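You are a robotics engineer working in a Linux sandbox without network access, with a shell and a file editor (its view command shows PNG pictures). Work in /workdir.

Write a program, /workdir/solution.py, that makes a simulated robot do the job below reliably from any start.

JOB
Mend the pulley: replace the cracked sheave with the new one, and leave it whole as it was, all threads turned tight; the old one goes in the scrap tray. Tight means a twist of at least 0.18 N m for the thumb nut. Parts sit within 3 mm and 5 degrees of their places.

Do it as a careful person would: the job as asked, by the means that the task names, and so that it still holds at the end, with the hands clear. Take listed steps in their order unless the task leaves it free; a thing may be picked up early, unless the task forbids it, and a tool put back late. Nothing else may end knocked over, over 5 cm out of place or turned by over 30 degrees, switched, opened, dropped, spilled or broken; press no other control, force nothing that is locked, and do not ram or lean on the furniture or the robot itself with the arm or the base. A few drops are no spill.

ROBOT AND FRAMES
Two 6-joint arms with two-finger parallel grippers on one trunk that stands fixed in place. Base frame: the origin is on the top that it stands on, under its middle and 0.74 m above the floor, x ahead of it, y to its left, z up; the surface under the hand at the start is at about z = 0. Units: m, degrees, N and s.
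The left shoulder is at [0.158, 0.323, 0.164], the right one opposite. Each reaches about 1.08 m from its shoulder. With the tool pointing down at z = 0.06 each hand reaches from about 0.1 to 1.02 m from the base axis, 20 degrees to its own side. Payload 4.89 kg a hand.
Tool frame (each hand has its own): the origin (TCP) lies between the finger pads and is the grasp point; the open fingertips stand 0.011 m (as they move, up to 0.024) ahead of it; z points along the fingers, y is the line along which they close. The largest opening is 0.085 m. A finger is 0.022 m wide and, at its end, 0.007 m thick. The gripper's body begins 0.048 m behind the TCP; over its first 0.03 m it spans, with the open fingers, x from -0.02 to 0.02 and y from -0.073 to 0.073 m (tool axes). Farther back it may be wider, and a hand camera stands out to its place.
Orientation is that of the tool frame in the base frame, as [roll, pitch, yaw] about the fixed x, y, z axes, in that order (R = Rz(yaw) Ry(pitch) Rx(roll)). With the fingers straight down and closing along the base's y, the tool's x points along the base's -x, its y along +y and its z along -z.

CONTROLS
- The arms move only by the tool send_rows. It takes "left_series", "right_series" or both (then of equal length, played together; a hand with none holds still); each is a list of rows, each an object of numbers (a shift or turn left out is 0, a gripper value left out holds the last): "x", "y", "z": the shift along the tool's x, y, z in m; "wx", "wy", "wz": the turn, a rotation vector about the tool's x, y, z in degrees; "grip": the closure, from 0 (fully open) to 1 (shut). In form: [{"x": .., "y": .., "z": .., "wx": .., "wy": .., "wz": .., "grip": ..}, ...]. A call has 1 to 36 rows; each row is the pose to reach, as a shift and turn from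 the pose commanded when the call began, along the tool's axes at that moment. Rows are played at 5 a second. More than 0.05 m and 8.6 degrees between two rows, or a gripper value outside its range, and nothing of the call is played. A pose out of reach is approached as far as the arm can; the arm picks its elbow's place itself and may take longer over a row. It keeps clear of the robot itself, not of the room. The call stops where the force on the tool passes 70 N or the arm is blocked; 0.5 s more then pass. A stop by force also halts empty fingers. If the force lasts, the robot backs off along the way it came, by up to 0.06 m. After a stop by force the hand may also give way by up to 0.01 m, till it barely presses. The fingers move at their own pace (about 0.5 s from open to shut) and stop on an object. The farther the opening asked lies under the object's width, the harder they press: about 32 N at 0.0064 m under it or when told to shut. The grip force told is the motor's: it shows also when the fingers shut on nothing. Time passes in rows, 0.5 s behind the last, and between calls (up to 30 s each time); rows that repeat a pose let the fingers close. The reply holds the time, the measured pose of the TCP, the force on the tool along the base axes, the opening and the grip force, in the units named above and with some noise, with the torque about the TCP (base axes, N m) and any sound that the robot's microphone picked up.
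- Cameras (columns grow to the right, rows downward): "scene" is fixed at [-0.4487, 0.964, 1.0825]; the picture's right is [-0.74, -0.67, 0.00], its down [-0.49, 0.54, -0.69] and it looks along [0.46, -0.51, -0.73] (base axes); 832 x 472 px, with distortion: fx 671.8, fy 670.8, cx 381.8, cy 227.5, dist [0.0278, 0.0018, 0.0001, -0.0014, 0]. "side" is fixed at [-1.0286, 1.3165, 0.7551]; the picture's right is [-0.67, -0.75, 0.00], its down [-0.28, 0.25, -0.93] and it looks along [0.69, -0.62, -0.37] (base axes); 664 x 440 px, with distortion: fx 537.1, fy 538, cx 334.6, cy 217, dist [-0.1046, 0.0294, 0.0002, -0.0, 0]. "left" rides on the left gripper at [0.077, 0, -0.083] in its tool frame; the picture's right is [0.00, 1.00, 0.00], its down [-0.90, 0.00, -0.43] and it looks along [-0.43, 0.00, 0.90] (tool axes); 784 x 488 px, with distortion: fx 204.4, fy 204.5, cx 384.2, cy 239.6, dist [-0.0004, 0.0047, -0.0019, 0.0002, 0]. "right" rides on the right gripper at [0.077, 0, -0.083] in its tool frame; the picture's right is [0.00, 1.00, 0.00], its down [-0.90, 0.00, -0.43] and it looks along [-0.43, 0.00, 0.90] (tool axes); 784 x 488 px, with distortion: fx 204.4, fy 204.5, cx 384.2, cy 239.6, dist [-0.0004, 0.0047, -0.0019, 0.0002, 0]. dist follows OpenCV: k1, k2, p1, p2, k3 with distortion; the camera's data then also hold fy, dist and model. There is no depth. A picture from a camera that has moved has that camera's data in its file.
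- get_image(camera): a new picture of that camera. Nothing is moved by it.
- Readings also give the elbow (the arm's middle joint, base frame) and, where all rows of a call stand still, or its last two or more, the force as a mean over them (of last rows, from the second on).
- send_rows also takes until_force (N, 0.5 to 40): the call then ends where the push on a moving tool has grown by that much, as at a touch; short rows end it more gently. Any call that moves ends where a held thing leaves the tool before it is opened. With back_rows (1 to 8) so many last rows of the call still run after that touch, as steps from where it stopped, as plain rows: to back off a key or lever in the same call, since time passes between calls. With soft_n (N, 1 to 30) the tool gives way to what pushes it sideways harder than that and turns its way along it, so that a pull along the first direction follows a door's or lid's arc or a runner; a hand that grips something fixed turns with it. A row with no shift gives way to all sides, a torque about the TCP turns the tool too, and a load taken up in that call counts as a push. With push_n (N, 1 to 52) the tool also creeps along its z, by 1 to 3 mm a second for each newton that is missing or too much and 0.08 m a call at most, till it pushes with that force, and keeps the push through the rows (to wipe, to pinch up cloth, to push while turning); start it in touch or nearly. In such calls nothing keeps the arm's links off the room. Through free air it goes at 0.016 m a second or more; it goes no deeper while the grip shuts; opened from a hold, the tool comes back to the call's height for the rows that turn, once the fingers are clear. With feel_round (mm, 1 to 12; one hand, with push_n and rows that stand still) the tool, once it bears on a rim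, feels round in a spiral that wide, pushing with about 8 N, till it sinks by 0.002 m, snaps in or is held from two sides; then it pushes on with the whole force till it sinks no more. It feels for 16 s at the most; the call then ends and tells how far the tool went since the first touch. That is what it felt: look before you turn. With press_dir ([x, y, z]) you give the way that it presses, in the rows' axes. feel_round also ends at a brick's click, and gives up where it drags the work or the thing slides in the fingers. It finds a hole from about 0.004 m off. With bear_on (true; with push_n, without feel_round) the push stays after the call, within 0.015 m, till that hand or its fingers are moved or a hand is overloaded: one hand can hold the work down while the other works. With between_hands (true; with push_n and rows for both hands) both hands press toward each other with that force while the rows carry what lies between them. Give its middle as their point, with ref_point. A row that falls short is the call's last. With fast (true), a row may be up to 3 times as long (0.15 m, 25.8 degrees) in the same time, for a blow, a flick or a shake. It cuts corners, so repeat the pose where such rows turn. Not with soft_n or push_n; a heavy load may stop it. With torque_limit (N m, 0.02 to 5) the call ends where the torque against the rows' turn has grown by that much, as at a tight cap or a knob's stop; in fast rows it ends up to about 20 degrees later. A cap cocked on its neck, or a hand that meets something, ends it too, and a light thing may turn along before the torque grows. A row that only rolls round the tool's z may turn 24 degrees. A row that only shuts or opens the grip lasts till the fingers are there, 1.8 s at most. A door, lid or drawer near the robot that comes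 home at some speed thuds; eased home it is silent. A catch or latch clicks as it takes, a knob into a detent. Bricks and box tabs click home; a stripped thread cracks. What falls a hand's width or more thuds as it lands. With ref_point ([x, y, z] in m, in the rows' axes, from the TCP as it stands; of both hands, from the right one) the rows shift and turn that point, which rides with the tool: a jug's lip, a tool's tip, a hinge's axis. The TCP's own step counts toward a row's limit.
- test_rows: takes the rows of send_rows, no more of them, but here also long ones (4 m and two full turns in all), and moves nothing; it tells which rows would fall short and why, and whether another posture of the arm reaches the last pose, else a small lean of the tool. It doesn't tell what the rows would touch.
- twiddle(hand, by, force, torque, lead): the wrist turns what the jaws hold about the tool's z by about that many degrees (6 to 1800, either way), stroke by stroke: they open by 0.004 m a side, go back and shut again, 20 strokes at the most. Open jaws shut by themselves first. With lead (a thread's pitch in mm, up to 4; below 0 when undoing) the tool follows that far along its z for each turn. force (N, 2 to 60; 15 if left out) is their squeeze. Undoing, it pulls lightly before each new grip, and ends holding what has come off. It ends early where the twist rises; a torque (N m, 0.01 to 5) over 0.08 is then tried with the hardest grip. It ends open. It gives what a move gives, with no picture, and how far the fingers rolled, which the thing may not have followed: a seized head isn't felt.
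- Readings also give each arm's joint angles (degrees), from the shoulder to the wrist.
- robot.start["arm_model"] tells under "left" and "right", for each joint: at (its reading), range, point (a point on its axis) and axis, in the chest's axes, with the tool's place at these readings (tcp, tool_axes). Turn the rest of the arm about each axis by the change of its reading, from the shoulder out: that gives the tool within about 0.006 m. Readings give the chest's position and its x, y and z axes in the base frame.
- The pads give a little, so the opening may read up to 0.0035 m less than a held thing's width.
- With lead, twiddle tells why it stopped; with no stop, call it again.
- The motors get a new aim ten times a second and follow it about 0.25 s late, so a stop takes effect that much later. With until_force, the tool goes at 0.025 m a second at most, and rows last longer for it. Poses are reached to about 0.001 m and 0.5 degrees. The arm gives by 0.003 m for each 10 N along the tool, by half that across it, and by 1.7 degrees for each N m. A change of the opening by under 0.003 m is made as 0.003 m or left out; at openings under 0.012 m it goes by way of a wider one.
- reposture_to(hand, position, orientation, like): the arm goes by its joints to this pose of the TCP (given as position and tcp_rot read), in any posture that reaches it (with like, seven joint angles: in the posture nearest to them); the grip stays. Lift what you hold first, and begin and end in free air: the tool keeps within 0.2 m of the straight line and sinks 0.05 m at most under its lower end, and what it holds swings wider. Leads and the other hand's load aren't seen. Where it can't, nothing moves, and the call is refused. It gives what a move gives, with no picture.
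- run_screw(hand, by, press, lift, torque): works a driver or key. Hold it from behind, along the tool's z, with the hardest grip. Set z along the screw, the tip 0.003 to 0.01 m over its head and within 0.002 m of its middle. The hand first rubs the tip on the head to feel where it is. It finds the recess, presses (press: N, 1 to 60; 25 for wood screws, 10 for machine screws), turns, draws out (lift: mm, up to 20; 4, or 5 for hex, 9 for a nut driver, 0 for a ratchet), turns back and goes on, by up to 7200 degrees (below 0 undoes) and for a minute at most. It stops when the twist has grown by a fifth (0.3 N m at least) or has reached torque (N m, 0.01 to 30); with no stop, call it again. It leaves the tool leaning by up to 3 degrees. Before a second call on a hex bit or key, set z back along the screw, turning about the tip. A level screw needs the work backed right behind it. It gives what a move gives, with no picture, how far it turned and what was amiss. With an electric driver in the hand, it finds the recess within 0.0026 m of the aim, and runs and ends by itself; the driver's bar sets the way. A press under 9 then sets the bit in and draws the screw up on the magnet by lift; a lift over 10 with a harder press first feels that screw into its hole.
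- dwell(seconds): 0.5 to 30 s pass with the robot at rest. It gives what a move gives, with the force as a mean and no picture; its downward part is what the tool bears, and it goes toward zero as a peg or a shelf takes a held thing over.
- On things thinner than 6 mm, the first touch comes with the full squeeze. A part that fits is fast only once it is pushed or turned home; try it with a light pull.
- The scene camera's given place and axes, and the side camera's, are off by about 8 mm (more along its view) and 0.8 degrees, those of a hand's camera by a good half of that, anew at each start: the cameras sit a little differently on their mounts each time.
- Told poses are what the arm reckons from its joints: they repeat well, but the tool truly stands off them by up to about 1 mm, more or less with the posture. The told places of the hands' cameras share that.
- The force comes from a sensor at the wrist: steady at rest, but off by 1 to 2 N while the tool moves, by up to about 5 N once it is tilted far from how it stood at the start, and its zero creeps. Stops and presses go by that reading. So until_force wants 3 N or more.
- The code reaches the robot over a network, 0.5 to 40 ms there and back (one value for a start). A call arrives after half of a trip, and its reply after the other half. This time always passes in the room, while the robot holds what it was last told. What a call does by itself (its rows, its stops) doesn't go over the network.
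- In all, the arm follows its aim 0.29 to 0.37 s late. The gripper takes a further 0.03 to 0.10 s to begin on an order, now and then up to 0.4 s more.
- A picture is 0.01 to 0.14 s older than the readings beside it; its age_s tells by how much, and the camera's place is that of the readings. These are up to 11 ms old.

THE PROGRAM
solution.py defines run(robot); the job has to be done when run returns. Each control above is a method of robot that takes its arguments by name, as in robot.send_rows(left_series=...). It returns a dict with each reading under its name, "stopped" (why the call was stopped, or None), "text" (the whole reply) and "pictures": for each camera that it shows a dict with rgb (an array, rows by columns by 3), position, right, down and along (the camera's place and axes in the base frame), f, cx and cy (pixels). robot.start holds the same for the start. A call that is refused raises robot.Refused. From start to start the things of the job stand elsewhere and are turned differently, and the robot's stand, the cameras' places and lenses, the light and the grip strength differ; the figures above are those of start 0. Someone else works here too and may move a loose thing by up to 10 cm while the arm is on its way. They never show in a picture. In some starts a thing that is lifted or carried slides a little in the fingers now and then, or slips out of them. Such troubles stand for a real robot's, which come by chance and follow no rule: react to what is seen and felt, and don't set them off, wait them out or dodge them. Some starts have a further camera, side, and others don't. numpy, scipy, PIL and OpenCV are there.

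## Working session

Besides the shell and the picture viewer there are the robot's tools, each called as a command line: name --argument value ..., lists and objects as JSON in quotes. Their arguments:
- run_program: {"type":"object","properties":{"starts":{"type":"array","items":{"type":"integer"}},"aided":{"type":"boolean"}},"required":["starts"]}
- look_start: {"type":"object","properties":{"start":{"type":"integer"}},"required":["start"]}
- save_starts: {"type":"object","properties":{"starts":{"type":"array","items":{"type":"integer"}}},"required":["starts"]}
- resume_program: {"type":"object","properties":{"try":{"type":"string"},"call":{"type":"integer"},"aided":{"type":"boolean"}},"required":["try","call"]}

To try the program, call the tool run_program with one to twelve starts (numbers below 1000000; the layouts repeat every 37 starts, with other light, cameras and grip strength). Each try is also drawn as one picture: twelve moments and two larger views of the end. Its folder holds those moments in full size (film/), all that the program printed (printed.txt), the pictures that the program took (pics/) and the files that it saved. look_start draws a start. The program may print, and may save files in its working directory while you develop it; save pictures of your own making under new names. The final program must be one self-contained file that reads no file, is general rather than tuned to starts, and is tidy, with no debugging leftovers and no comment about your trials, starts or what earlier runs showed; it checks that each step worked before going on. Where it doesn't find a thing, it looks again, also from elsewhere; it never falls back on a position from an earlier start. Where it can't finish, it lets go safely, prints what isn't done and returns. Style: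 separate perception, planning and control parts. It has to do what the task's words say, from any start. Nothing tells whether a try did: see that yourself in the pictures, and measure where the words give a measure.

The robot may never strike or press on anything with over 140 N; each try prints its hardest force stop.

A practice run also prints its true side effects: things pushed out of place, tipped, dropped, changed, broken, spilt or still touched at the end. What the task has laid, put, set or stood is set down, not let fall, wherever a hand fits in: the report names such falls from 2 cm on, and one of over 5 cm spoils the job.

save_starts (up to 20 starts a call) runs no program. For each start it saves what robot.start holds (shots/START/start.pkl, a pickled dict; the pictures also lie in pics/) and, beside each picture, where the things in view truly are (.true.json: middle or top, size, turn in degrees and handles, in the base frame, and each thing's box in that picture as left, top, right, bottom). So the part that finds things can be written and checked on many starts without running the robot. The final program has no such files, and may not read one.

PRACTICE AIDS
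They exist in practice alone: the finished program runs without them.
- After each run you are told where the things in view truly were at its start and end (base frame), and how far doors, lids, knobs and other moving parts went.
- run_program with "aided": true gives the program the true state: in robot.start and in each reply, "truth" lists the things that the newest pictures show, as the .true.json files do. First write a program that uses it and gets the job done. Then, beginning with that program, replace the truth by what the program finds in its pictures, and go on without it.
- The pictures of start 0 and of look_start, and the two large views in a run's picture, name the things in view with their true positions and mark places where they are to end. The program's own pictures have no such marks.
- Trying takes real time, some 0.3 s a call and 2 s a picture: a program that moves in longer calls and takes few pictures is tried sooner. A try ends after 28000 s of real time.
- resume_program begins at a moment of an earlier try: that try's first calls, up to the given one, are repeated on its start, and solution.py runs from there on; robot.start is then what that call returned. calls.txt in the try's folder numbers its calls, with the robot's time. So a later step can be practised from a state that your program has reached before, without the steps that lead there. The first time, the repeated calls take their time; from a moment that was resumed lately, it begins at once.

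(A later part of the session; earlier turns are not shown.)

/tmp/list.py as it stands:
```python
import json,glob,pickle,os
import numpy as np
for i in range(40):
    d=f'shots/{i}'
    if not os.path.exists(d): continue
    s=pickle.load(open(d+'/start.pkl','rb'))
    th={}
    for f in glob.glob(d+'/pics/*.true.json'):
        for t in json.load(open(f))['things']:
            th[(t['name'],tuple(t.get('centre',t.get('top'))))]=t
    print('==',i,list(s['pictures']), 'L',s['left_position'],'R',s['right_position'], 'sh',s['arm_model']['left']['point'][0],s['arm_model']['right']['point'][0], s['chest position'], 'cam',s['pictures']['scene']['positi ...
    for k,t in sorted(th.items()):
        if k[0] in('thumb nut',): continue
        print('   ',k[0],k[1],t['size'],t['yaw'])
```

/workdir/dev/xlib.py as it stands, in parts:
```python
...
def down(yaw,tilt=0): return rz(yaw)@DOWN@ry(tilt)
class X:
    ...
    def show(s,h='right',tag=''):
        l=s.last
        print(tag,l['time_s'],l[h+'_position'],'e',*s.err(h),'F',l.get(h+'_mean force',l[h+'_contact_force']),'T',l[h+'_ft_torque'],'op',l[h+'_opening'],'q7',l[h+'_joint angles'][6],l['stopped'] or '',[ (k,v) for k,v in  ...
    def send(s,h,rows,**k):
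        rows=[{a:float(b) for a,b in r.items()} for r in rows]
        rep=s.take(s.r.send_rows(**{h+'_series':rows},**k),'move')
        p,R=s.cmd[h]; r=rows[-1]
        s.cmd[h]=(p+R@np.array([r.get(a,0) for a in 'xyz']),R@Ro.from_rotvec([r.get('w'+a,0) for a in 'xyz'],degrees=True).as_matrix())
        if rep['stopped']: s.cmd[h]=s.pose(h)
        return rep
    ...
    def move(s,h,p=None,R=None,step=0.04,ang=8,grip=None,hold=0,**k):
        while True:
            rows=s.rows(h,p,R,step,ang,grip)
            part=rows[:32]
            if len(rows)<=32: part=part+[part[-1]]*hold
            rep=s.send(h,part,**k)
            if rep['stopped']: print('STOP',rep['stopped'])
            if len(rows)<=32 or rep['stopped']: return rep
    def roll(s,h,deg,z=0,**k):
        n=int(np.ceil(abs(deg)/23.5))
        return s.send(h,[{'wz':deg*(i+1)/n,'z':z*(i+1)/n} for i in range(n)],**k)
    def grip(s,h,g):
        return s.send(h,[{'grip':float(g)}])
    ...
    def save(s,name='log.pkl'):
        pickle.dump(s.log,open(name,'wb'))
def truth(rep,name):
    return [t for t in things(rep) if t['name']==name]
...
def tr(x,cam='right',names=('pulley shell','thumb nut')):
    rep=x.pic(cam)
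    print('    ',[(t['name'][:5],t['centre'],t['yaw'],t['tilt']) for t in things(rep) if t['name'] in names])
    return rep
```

View /tmp/v/a.png

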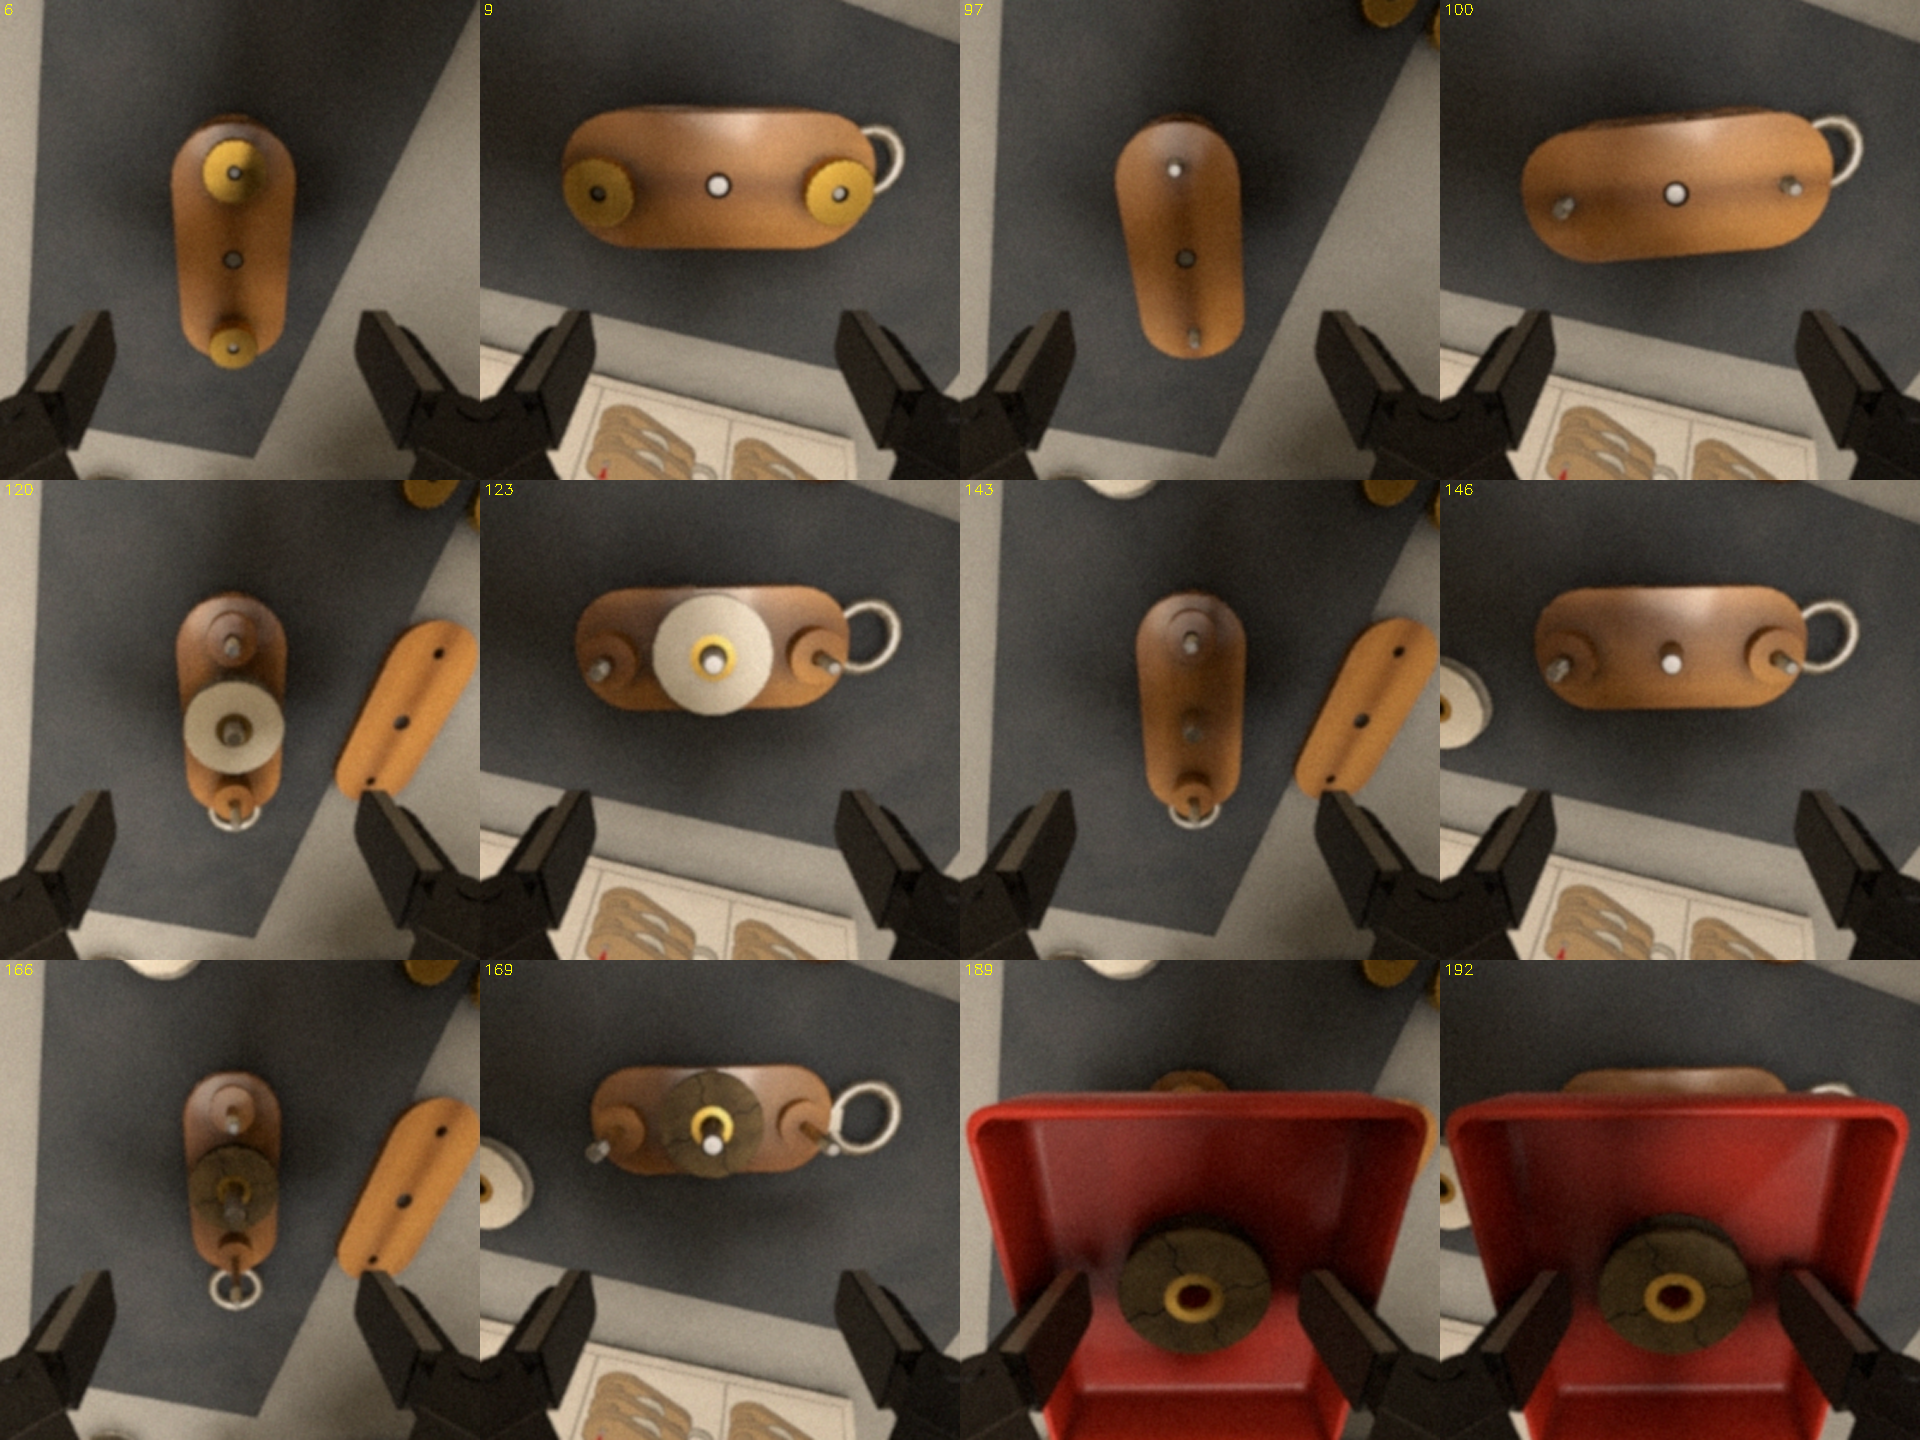

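View /tmp/v/b.png

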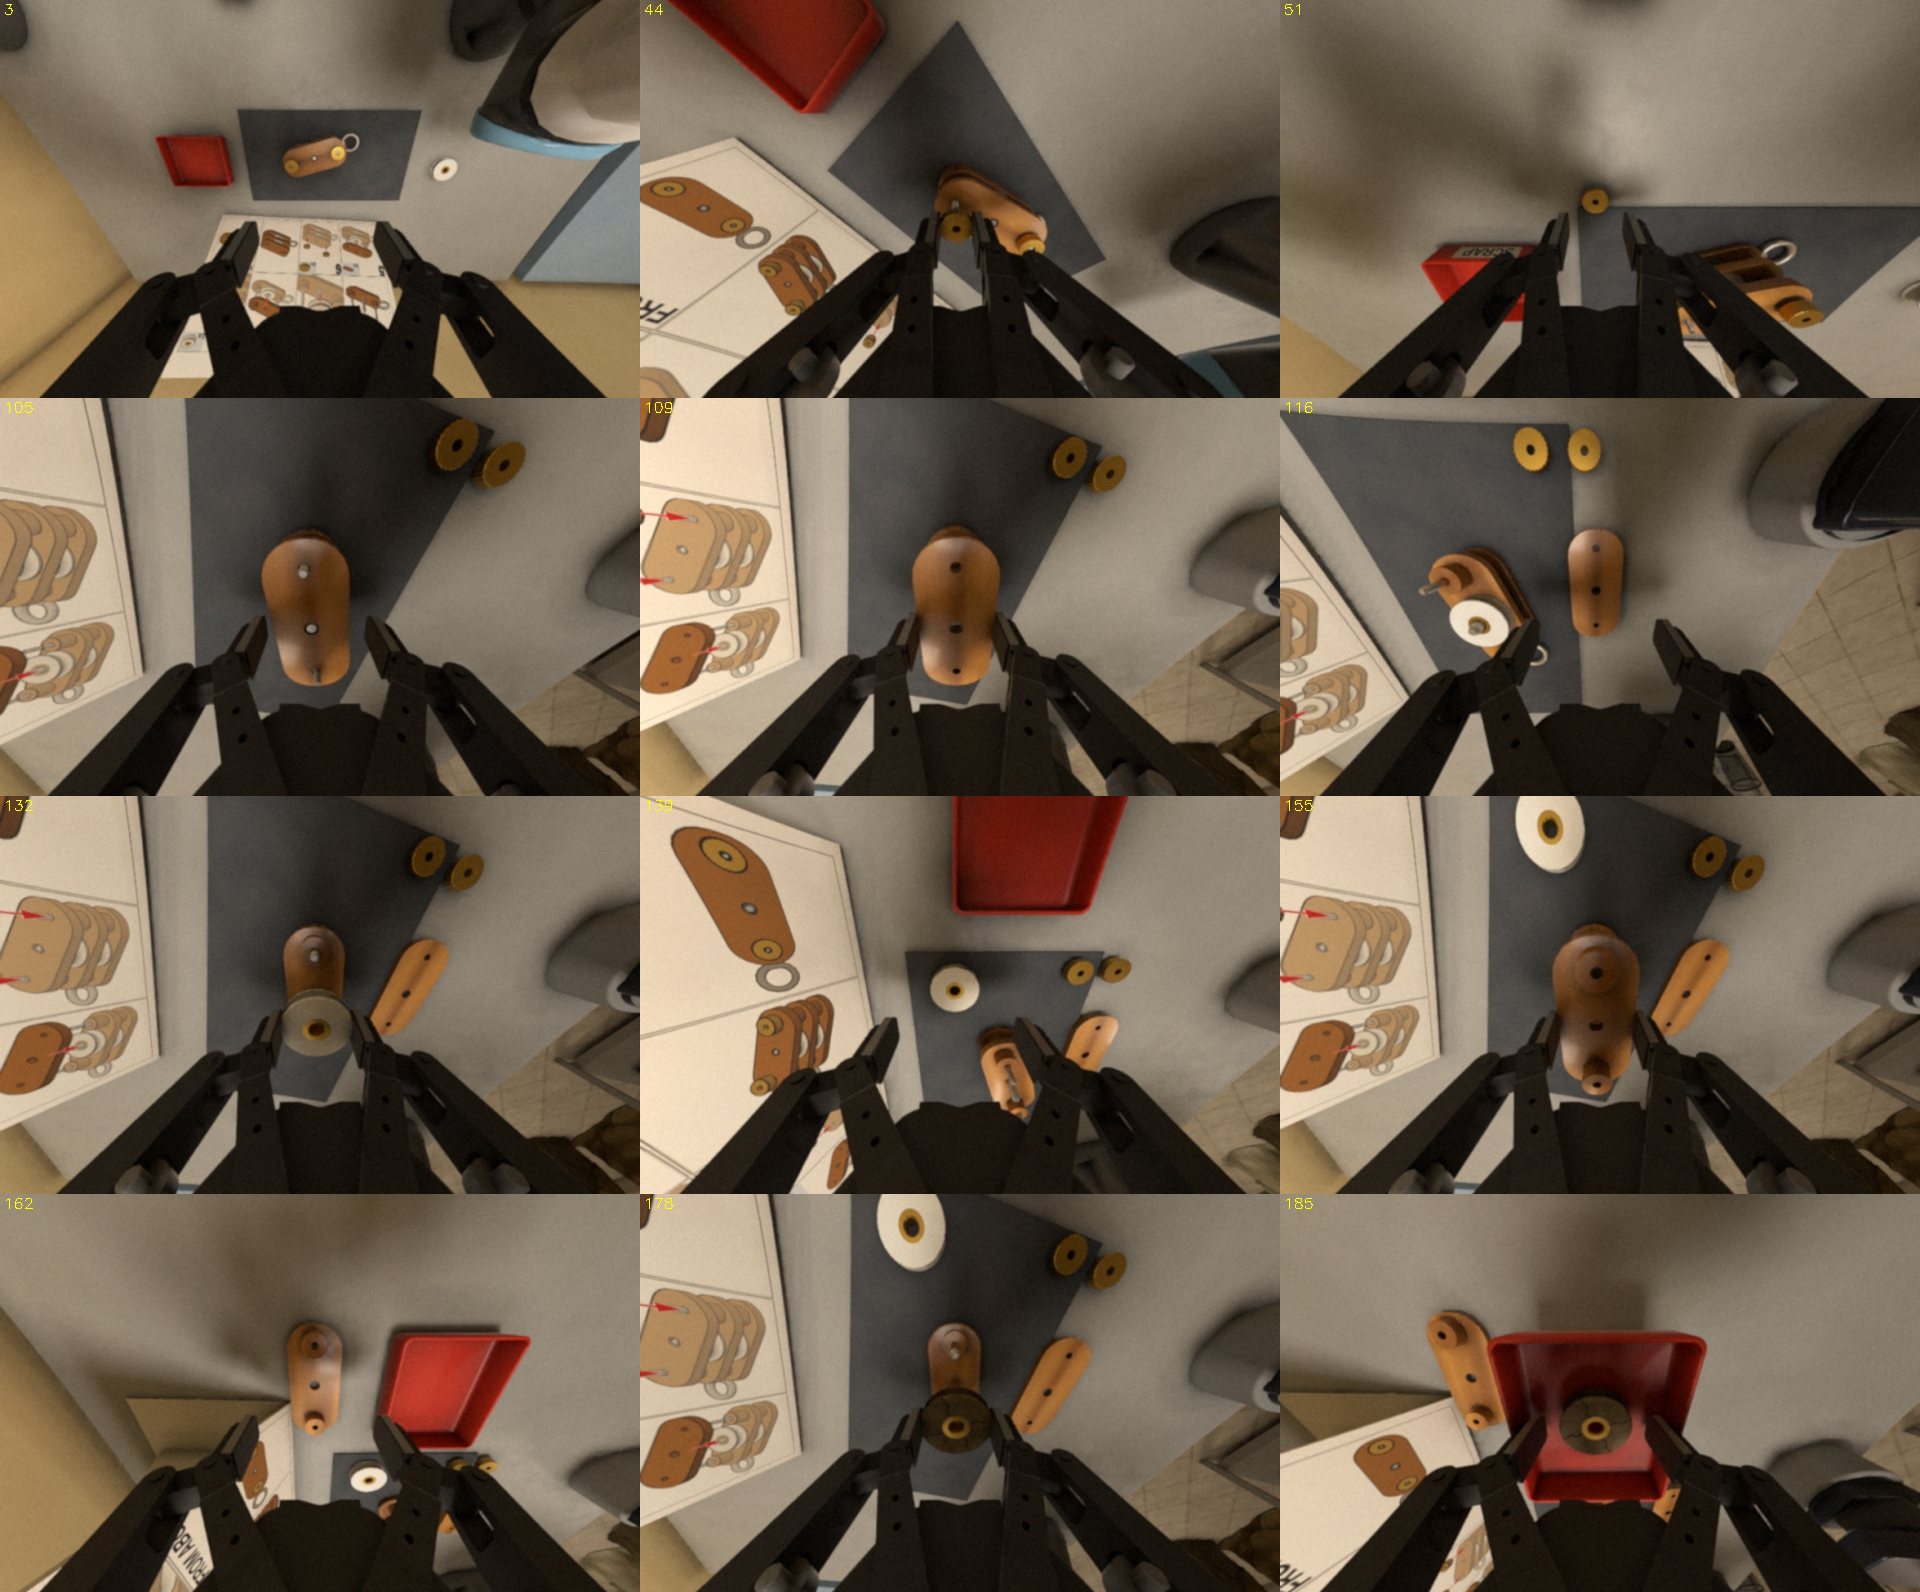

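```bash
cd /workdir; cat > dev/e6.py <<'E'
import sys,io,contextlib
def tip(w):
    y=37.5-(85-w*1000)/2
    return 0.0105+(np.sqrt(57.1**2-y*y)-43.0)/1000
def G(w): return 1-w/0.085
def V(*a): return np.array(a,float)
def run(robot):
    with open('detail.txt','w') as f, contextlib.redirect_stdout(f):
        x=X(robot)
        try: body(robot,x)
        finally: x.save()
def body(robot,x):
    H='right'
    yaw=truth(robot.start,'outer cheek')[0]['yaw']
    n=sorted([np.array(t['centre'][:2]) for t in truth(robot.start,'thumb nut')],key=lambda v:v[1])
    c=(n[0]+n[1])/2
    off={98:0,74:0.0015}.get(int(round(-yaw)),0.0028)
    print('yaw',yaw,'off',off)
    Y=yaw+180
    def go(xy,z,yw=None,**k): return x.move(H,[xy[0],xy[1],z],None if yw is None else down(yw),**k)
    def up(z,**k): return go(x.cmd[H][0],z,**k)
    def look(tag): 
        print('look',tag,len(x.log)); return tr(x)
    x.move('left',[0.25,0.7,0.35])
    go(c,0.30,0)
    p=n[0]
    go(p,0.12,0,grip=0.55)
    x.roll(H,160-x.last['right_joint angles'][6])
    up(0.0865,step=0.012)
    for k in range(7):
        x.grip(H,1); x.roll(H,-320,z=-0.00089)
        if k<6: x.grip(H,0.58); x.roll(H,320,fast=True)
    x.send(H,[{'z':-0.002}]*4); x.show(tag='pull')
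    up(0.105,step=0.005); look('held')
    x.send(H,[{'x':off}]*3); x.show(tag='above')
    up(0.089,step=0.001,until_force=3); x.show(tag='touch'); x.send(H,[{}]*3); x.show(tag='rest'); look('touch')
    for k in range(5):
        x.grip(H,1)
        for j in range(4):
            x.roll(H,80,z=0.00022); x.show(tag=f'in {k} {j}')
        look('stroke')
        x.grip(H,0.58); x.roll(H,-320,fast=True)
    look('before last')
    for k in range(3):
        x.grip(H,1)
        for j in range(21):
            x.send(H,[{'wz':15,'z':0.00004}]*2); x.show(tag=f'fine {k} {j}')
            if abs(x.last['right_ft_torque'][2])>0.07:
                look('rise'); done=locals().get('done',0)+1
                if done>=3: break
        else:
            look('stroke'); x.grip(H,0.58); x.roll(H,-315,fast=True); continue
        break
    x.grip(H,0.5); up(0.13); look('end')
E
cat dev/xlib.py dev/e6.py > solution.py; grep -A12 '^== 1[01] ' <(python3 /tmp/list.py) | grep -E 'cheek|=='
```

```text
== 10 ['scene', 'right', 'left', 'side'] L [0.535, 0.4652, 0.3308] R [0.5555, -0.0782, 0.3554] sh [0.06, 0.42, 0.0] [0.06, -0.42, 0.0] [-0.0001, 0.0001, 0.1639] cam [ 0.0403 -0.2988  0.8977]
    outer cheek (0.299, 0.118, 0.055) [0.128, 0.056, 0.009] -74.0
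== 11 ['scene', 'right', 'left', 'side'] L [0.5489, 0.3268, 0.3063] R [0.5549, -0.0842, 0.3432] sh [0.06, 0.42, 0.0] [0.06, -0.42, 0.0] [0.0001, 0.0001, 0.164] cam [-0.1394  1.187   0.427 ]
    outer cheek (0.339, 0.112, 0.055) [0.128, 0.056, 0.009] -107.0
== 12 ['scene', 'right', 'left', 'side'] L [0.4701, 0.3051, 0.258] R [0.544, -0.1368, 0.2926] sh [0.06, 0.42, 0.0] [0.06, -0.42, 0.0] [0.0001, -0.0002, 0.164] cam [-0.0188  0.0582  0.9548]
```

run_program --starts '[4,10,11]' --aided true

```text
start 4: the program ran to its end; ended at 201 s after 132 calls; force stops 0; side effects: none; picture: runs/008_start4/film.png
truly, at the start (base frame, m): pulley shell middle [0.319, 0.17, 0.037], turned -98.0 degrees; sheave middle [0.225, 0.416, 0.007], turned -162.0 degrees; middle plate middle [0.316, 0.15, 0.039], turned -98.0 degrees; sheave middle [0.316, 0.15, 0.043], turned -98.0 degrees; outer cheek middle [0.316, 0.15, 0.055], turned -98.0 degrees; thumb nut middle [0.323, 0.195, 0.066], turned -98.0 degrees; thumb nut middle [0.31, 0.104, 0.066], turned -98.0 degrees; cracked sheave middle [0.316, 0.15, 0.019], turned -98.0 degrees; scrap top [0.317, -0.14, 0.004], turned -90.0 degrees; leaflet middle [0.577, 0.201, 0.133], turned -90.0 degrees; scrap tray middle [0.317, -0.14, 0.015], turned -90.0 degrees
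truly, at the end (base frame, m): pulley shell middle [0.367, 0.136, 0.037], turned -150.0 degrees; sheave middle [0.225, 0.416, 0.007], turned -162.0 degrees; middle plate middle [0.349, 0.125, 0.039], turned -150.0 degrees; outer cheek middle [0.349, 0.125, 0.055], turned -150.0 degrees; thumb nut middle [0.389, 0.148, 0.066], turned -150.0 degrees; thumb nut middle [0.309, 0.102, 0.066], turned -86.0 degrees; scrap top [0.317, -0.14, 0.004], turned -90.0 degrees; scrap tray middle [0.317, -0.14, 0.015], turned -90.0 degrees; leaflet middle [0.577, 0.201, 0.133], turned -90.0 degrees

start 10: the program ran to its end; ended at 222 s after 156 calls; force stops 0; side effects: none; picture: runs/008_start10/film.png
truly, at the start (base frame, m): pulley shell middle [0.293, 0.138, 0.037], turned -74.0 degrees; sheave middle [0.337, 0.423, 0.007], turned 122.0 degrees; middle plate middle [0.299, 0.118, 0.039], turned -74.0 degrees; sheave middle [0.299, 0.118, 0.043], turned -74.0 degrees; outer cheek middle [0.299, 0.118, 0.055], turned -74.0 degrees; thumb nut middle [0.286, 0.162, 0.066], turned -74.0 degrees; thumb nut middle [0.312, 0.074, 0.066], turned -74.0 degrees; cracked sheave middle [0.299, 0.118, 0.019], turned -74.0 degrees; scrap top [0.317, -0.14, 0.004], turned -90.0 degrees; leaflet middle [0.57, 0.08, 0.133], turned -93.0 degrees; scrap tray middle [0.317, -0.14, 0.015], turned -90.0 degrees
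truly, at the end (base frame, m): pulley shell middle [0.331, 0.138, 0.037], turned -105.0 degrees; sheave middle [0.337, 0.423, 0.007], turned 122.0 degrees; middle plate middle [0.326, 0.118, 0.039], turned -105.0 degrees; sheave middle [0.326, 0.118, 0.043], turned -106.0 degrees; outer cheek middle [0.326, 0.118, 0.055], turned -105.0 degrees; thumb nut middle [0.338, 0.162, 0.066], turned -105.0 degrees; thumb nut middle [0.314, 0.073, 0.066], turned -2.0 degrees; cracked sheave middle [0.326, 0.118, 0.019], turned -105.0 degrees; scrap top [0.317, -0.14, 0.004], turned -90.0 degrees; scrap tray middle [0.317, -0.14, 0.015], turned -90.0 degrees; leaflet middle [0.57, 0.08, 0.133], turned -93.0 degrees

start 11: the program ran to its end; ended at 214 s after 157 calls; force stops 0; side effects: none; picture: runs/008_start11/film.png
truly, at the start (base frame, m): pulley shell middle [0.345, 0.132, 0.037], turned -107.0 degrees; sheave middle [0.314, 0.42, 0.007], turned -74.0 degrees; middle plate middle [0.339, 0.112, 0.039], turned -107.0 degrees; sheave middle [0.339, 0.112, 0.043], turned -107.0 degrees; outer cheek middle [0.339, 0.112, 0.055], turned -107.0 degrees; thumb nut middle [0.352, 0.156, 0.066], turned -107.0 degrees; thumb nut middle [0.326, 0.068, 0.066], turned -107.0 degrees; cracked sheave middle [0.339, 0.112, 0.019], turned -107.0 degrees; scrap top [0.317, -0.14, 0.004], turned -90.0 degrees; leaflet middle [0.552, 0.255, 0.133], turned -84.0 degrees; scrap tray middle [0.317, -0.14, 0.015], turned -90.0 degrees
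truly, at the end (base frame, m): pulley shell middle [0.344, 0.132, 0.037], turned -106.0 degrees; sheave middle [0.314, 0.42, 0.007], turned -74.0 degrees; middle plate middle [0.338, 0.112, 0.039], turned -106.0 degrees; outer cheek middle [0.339, 0.112, 0.055], turned -106.0 degrees; thumb nut middle [0.351, 0.156, 0.066], turned -106.0 degrees; thumb nut middle [0.286, 0.035, 0.01], turned -157.0 degrees; scrap top [0.317, -0.14, 0.004], turned -90.0 degrees; scrap tray middle [0.317, -0.14, 0.015], turned -90.0 degrees; leaflet middle [0.552, 0.255, 0.133], turned -84.0 degrees
```

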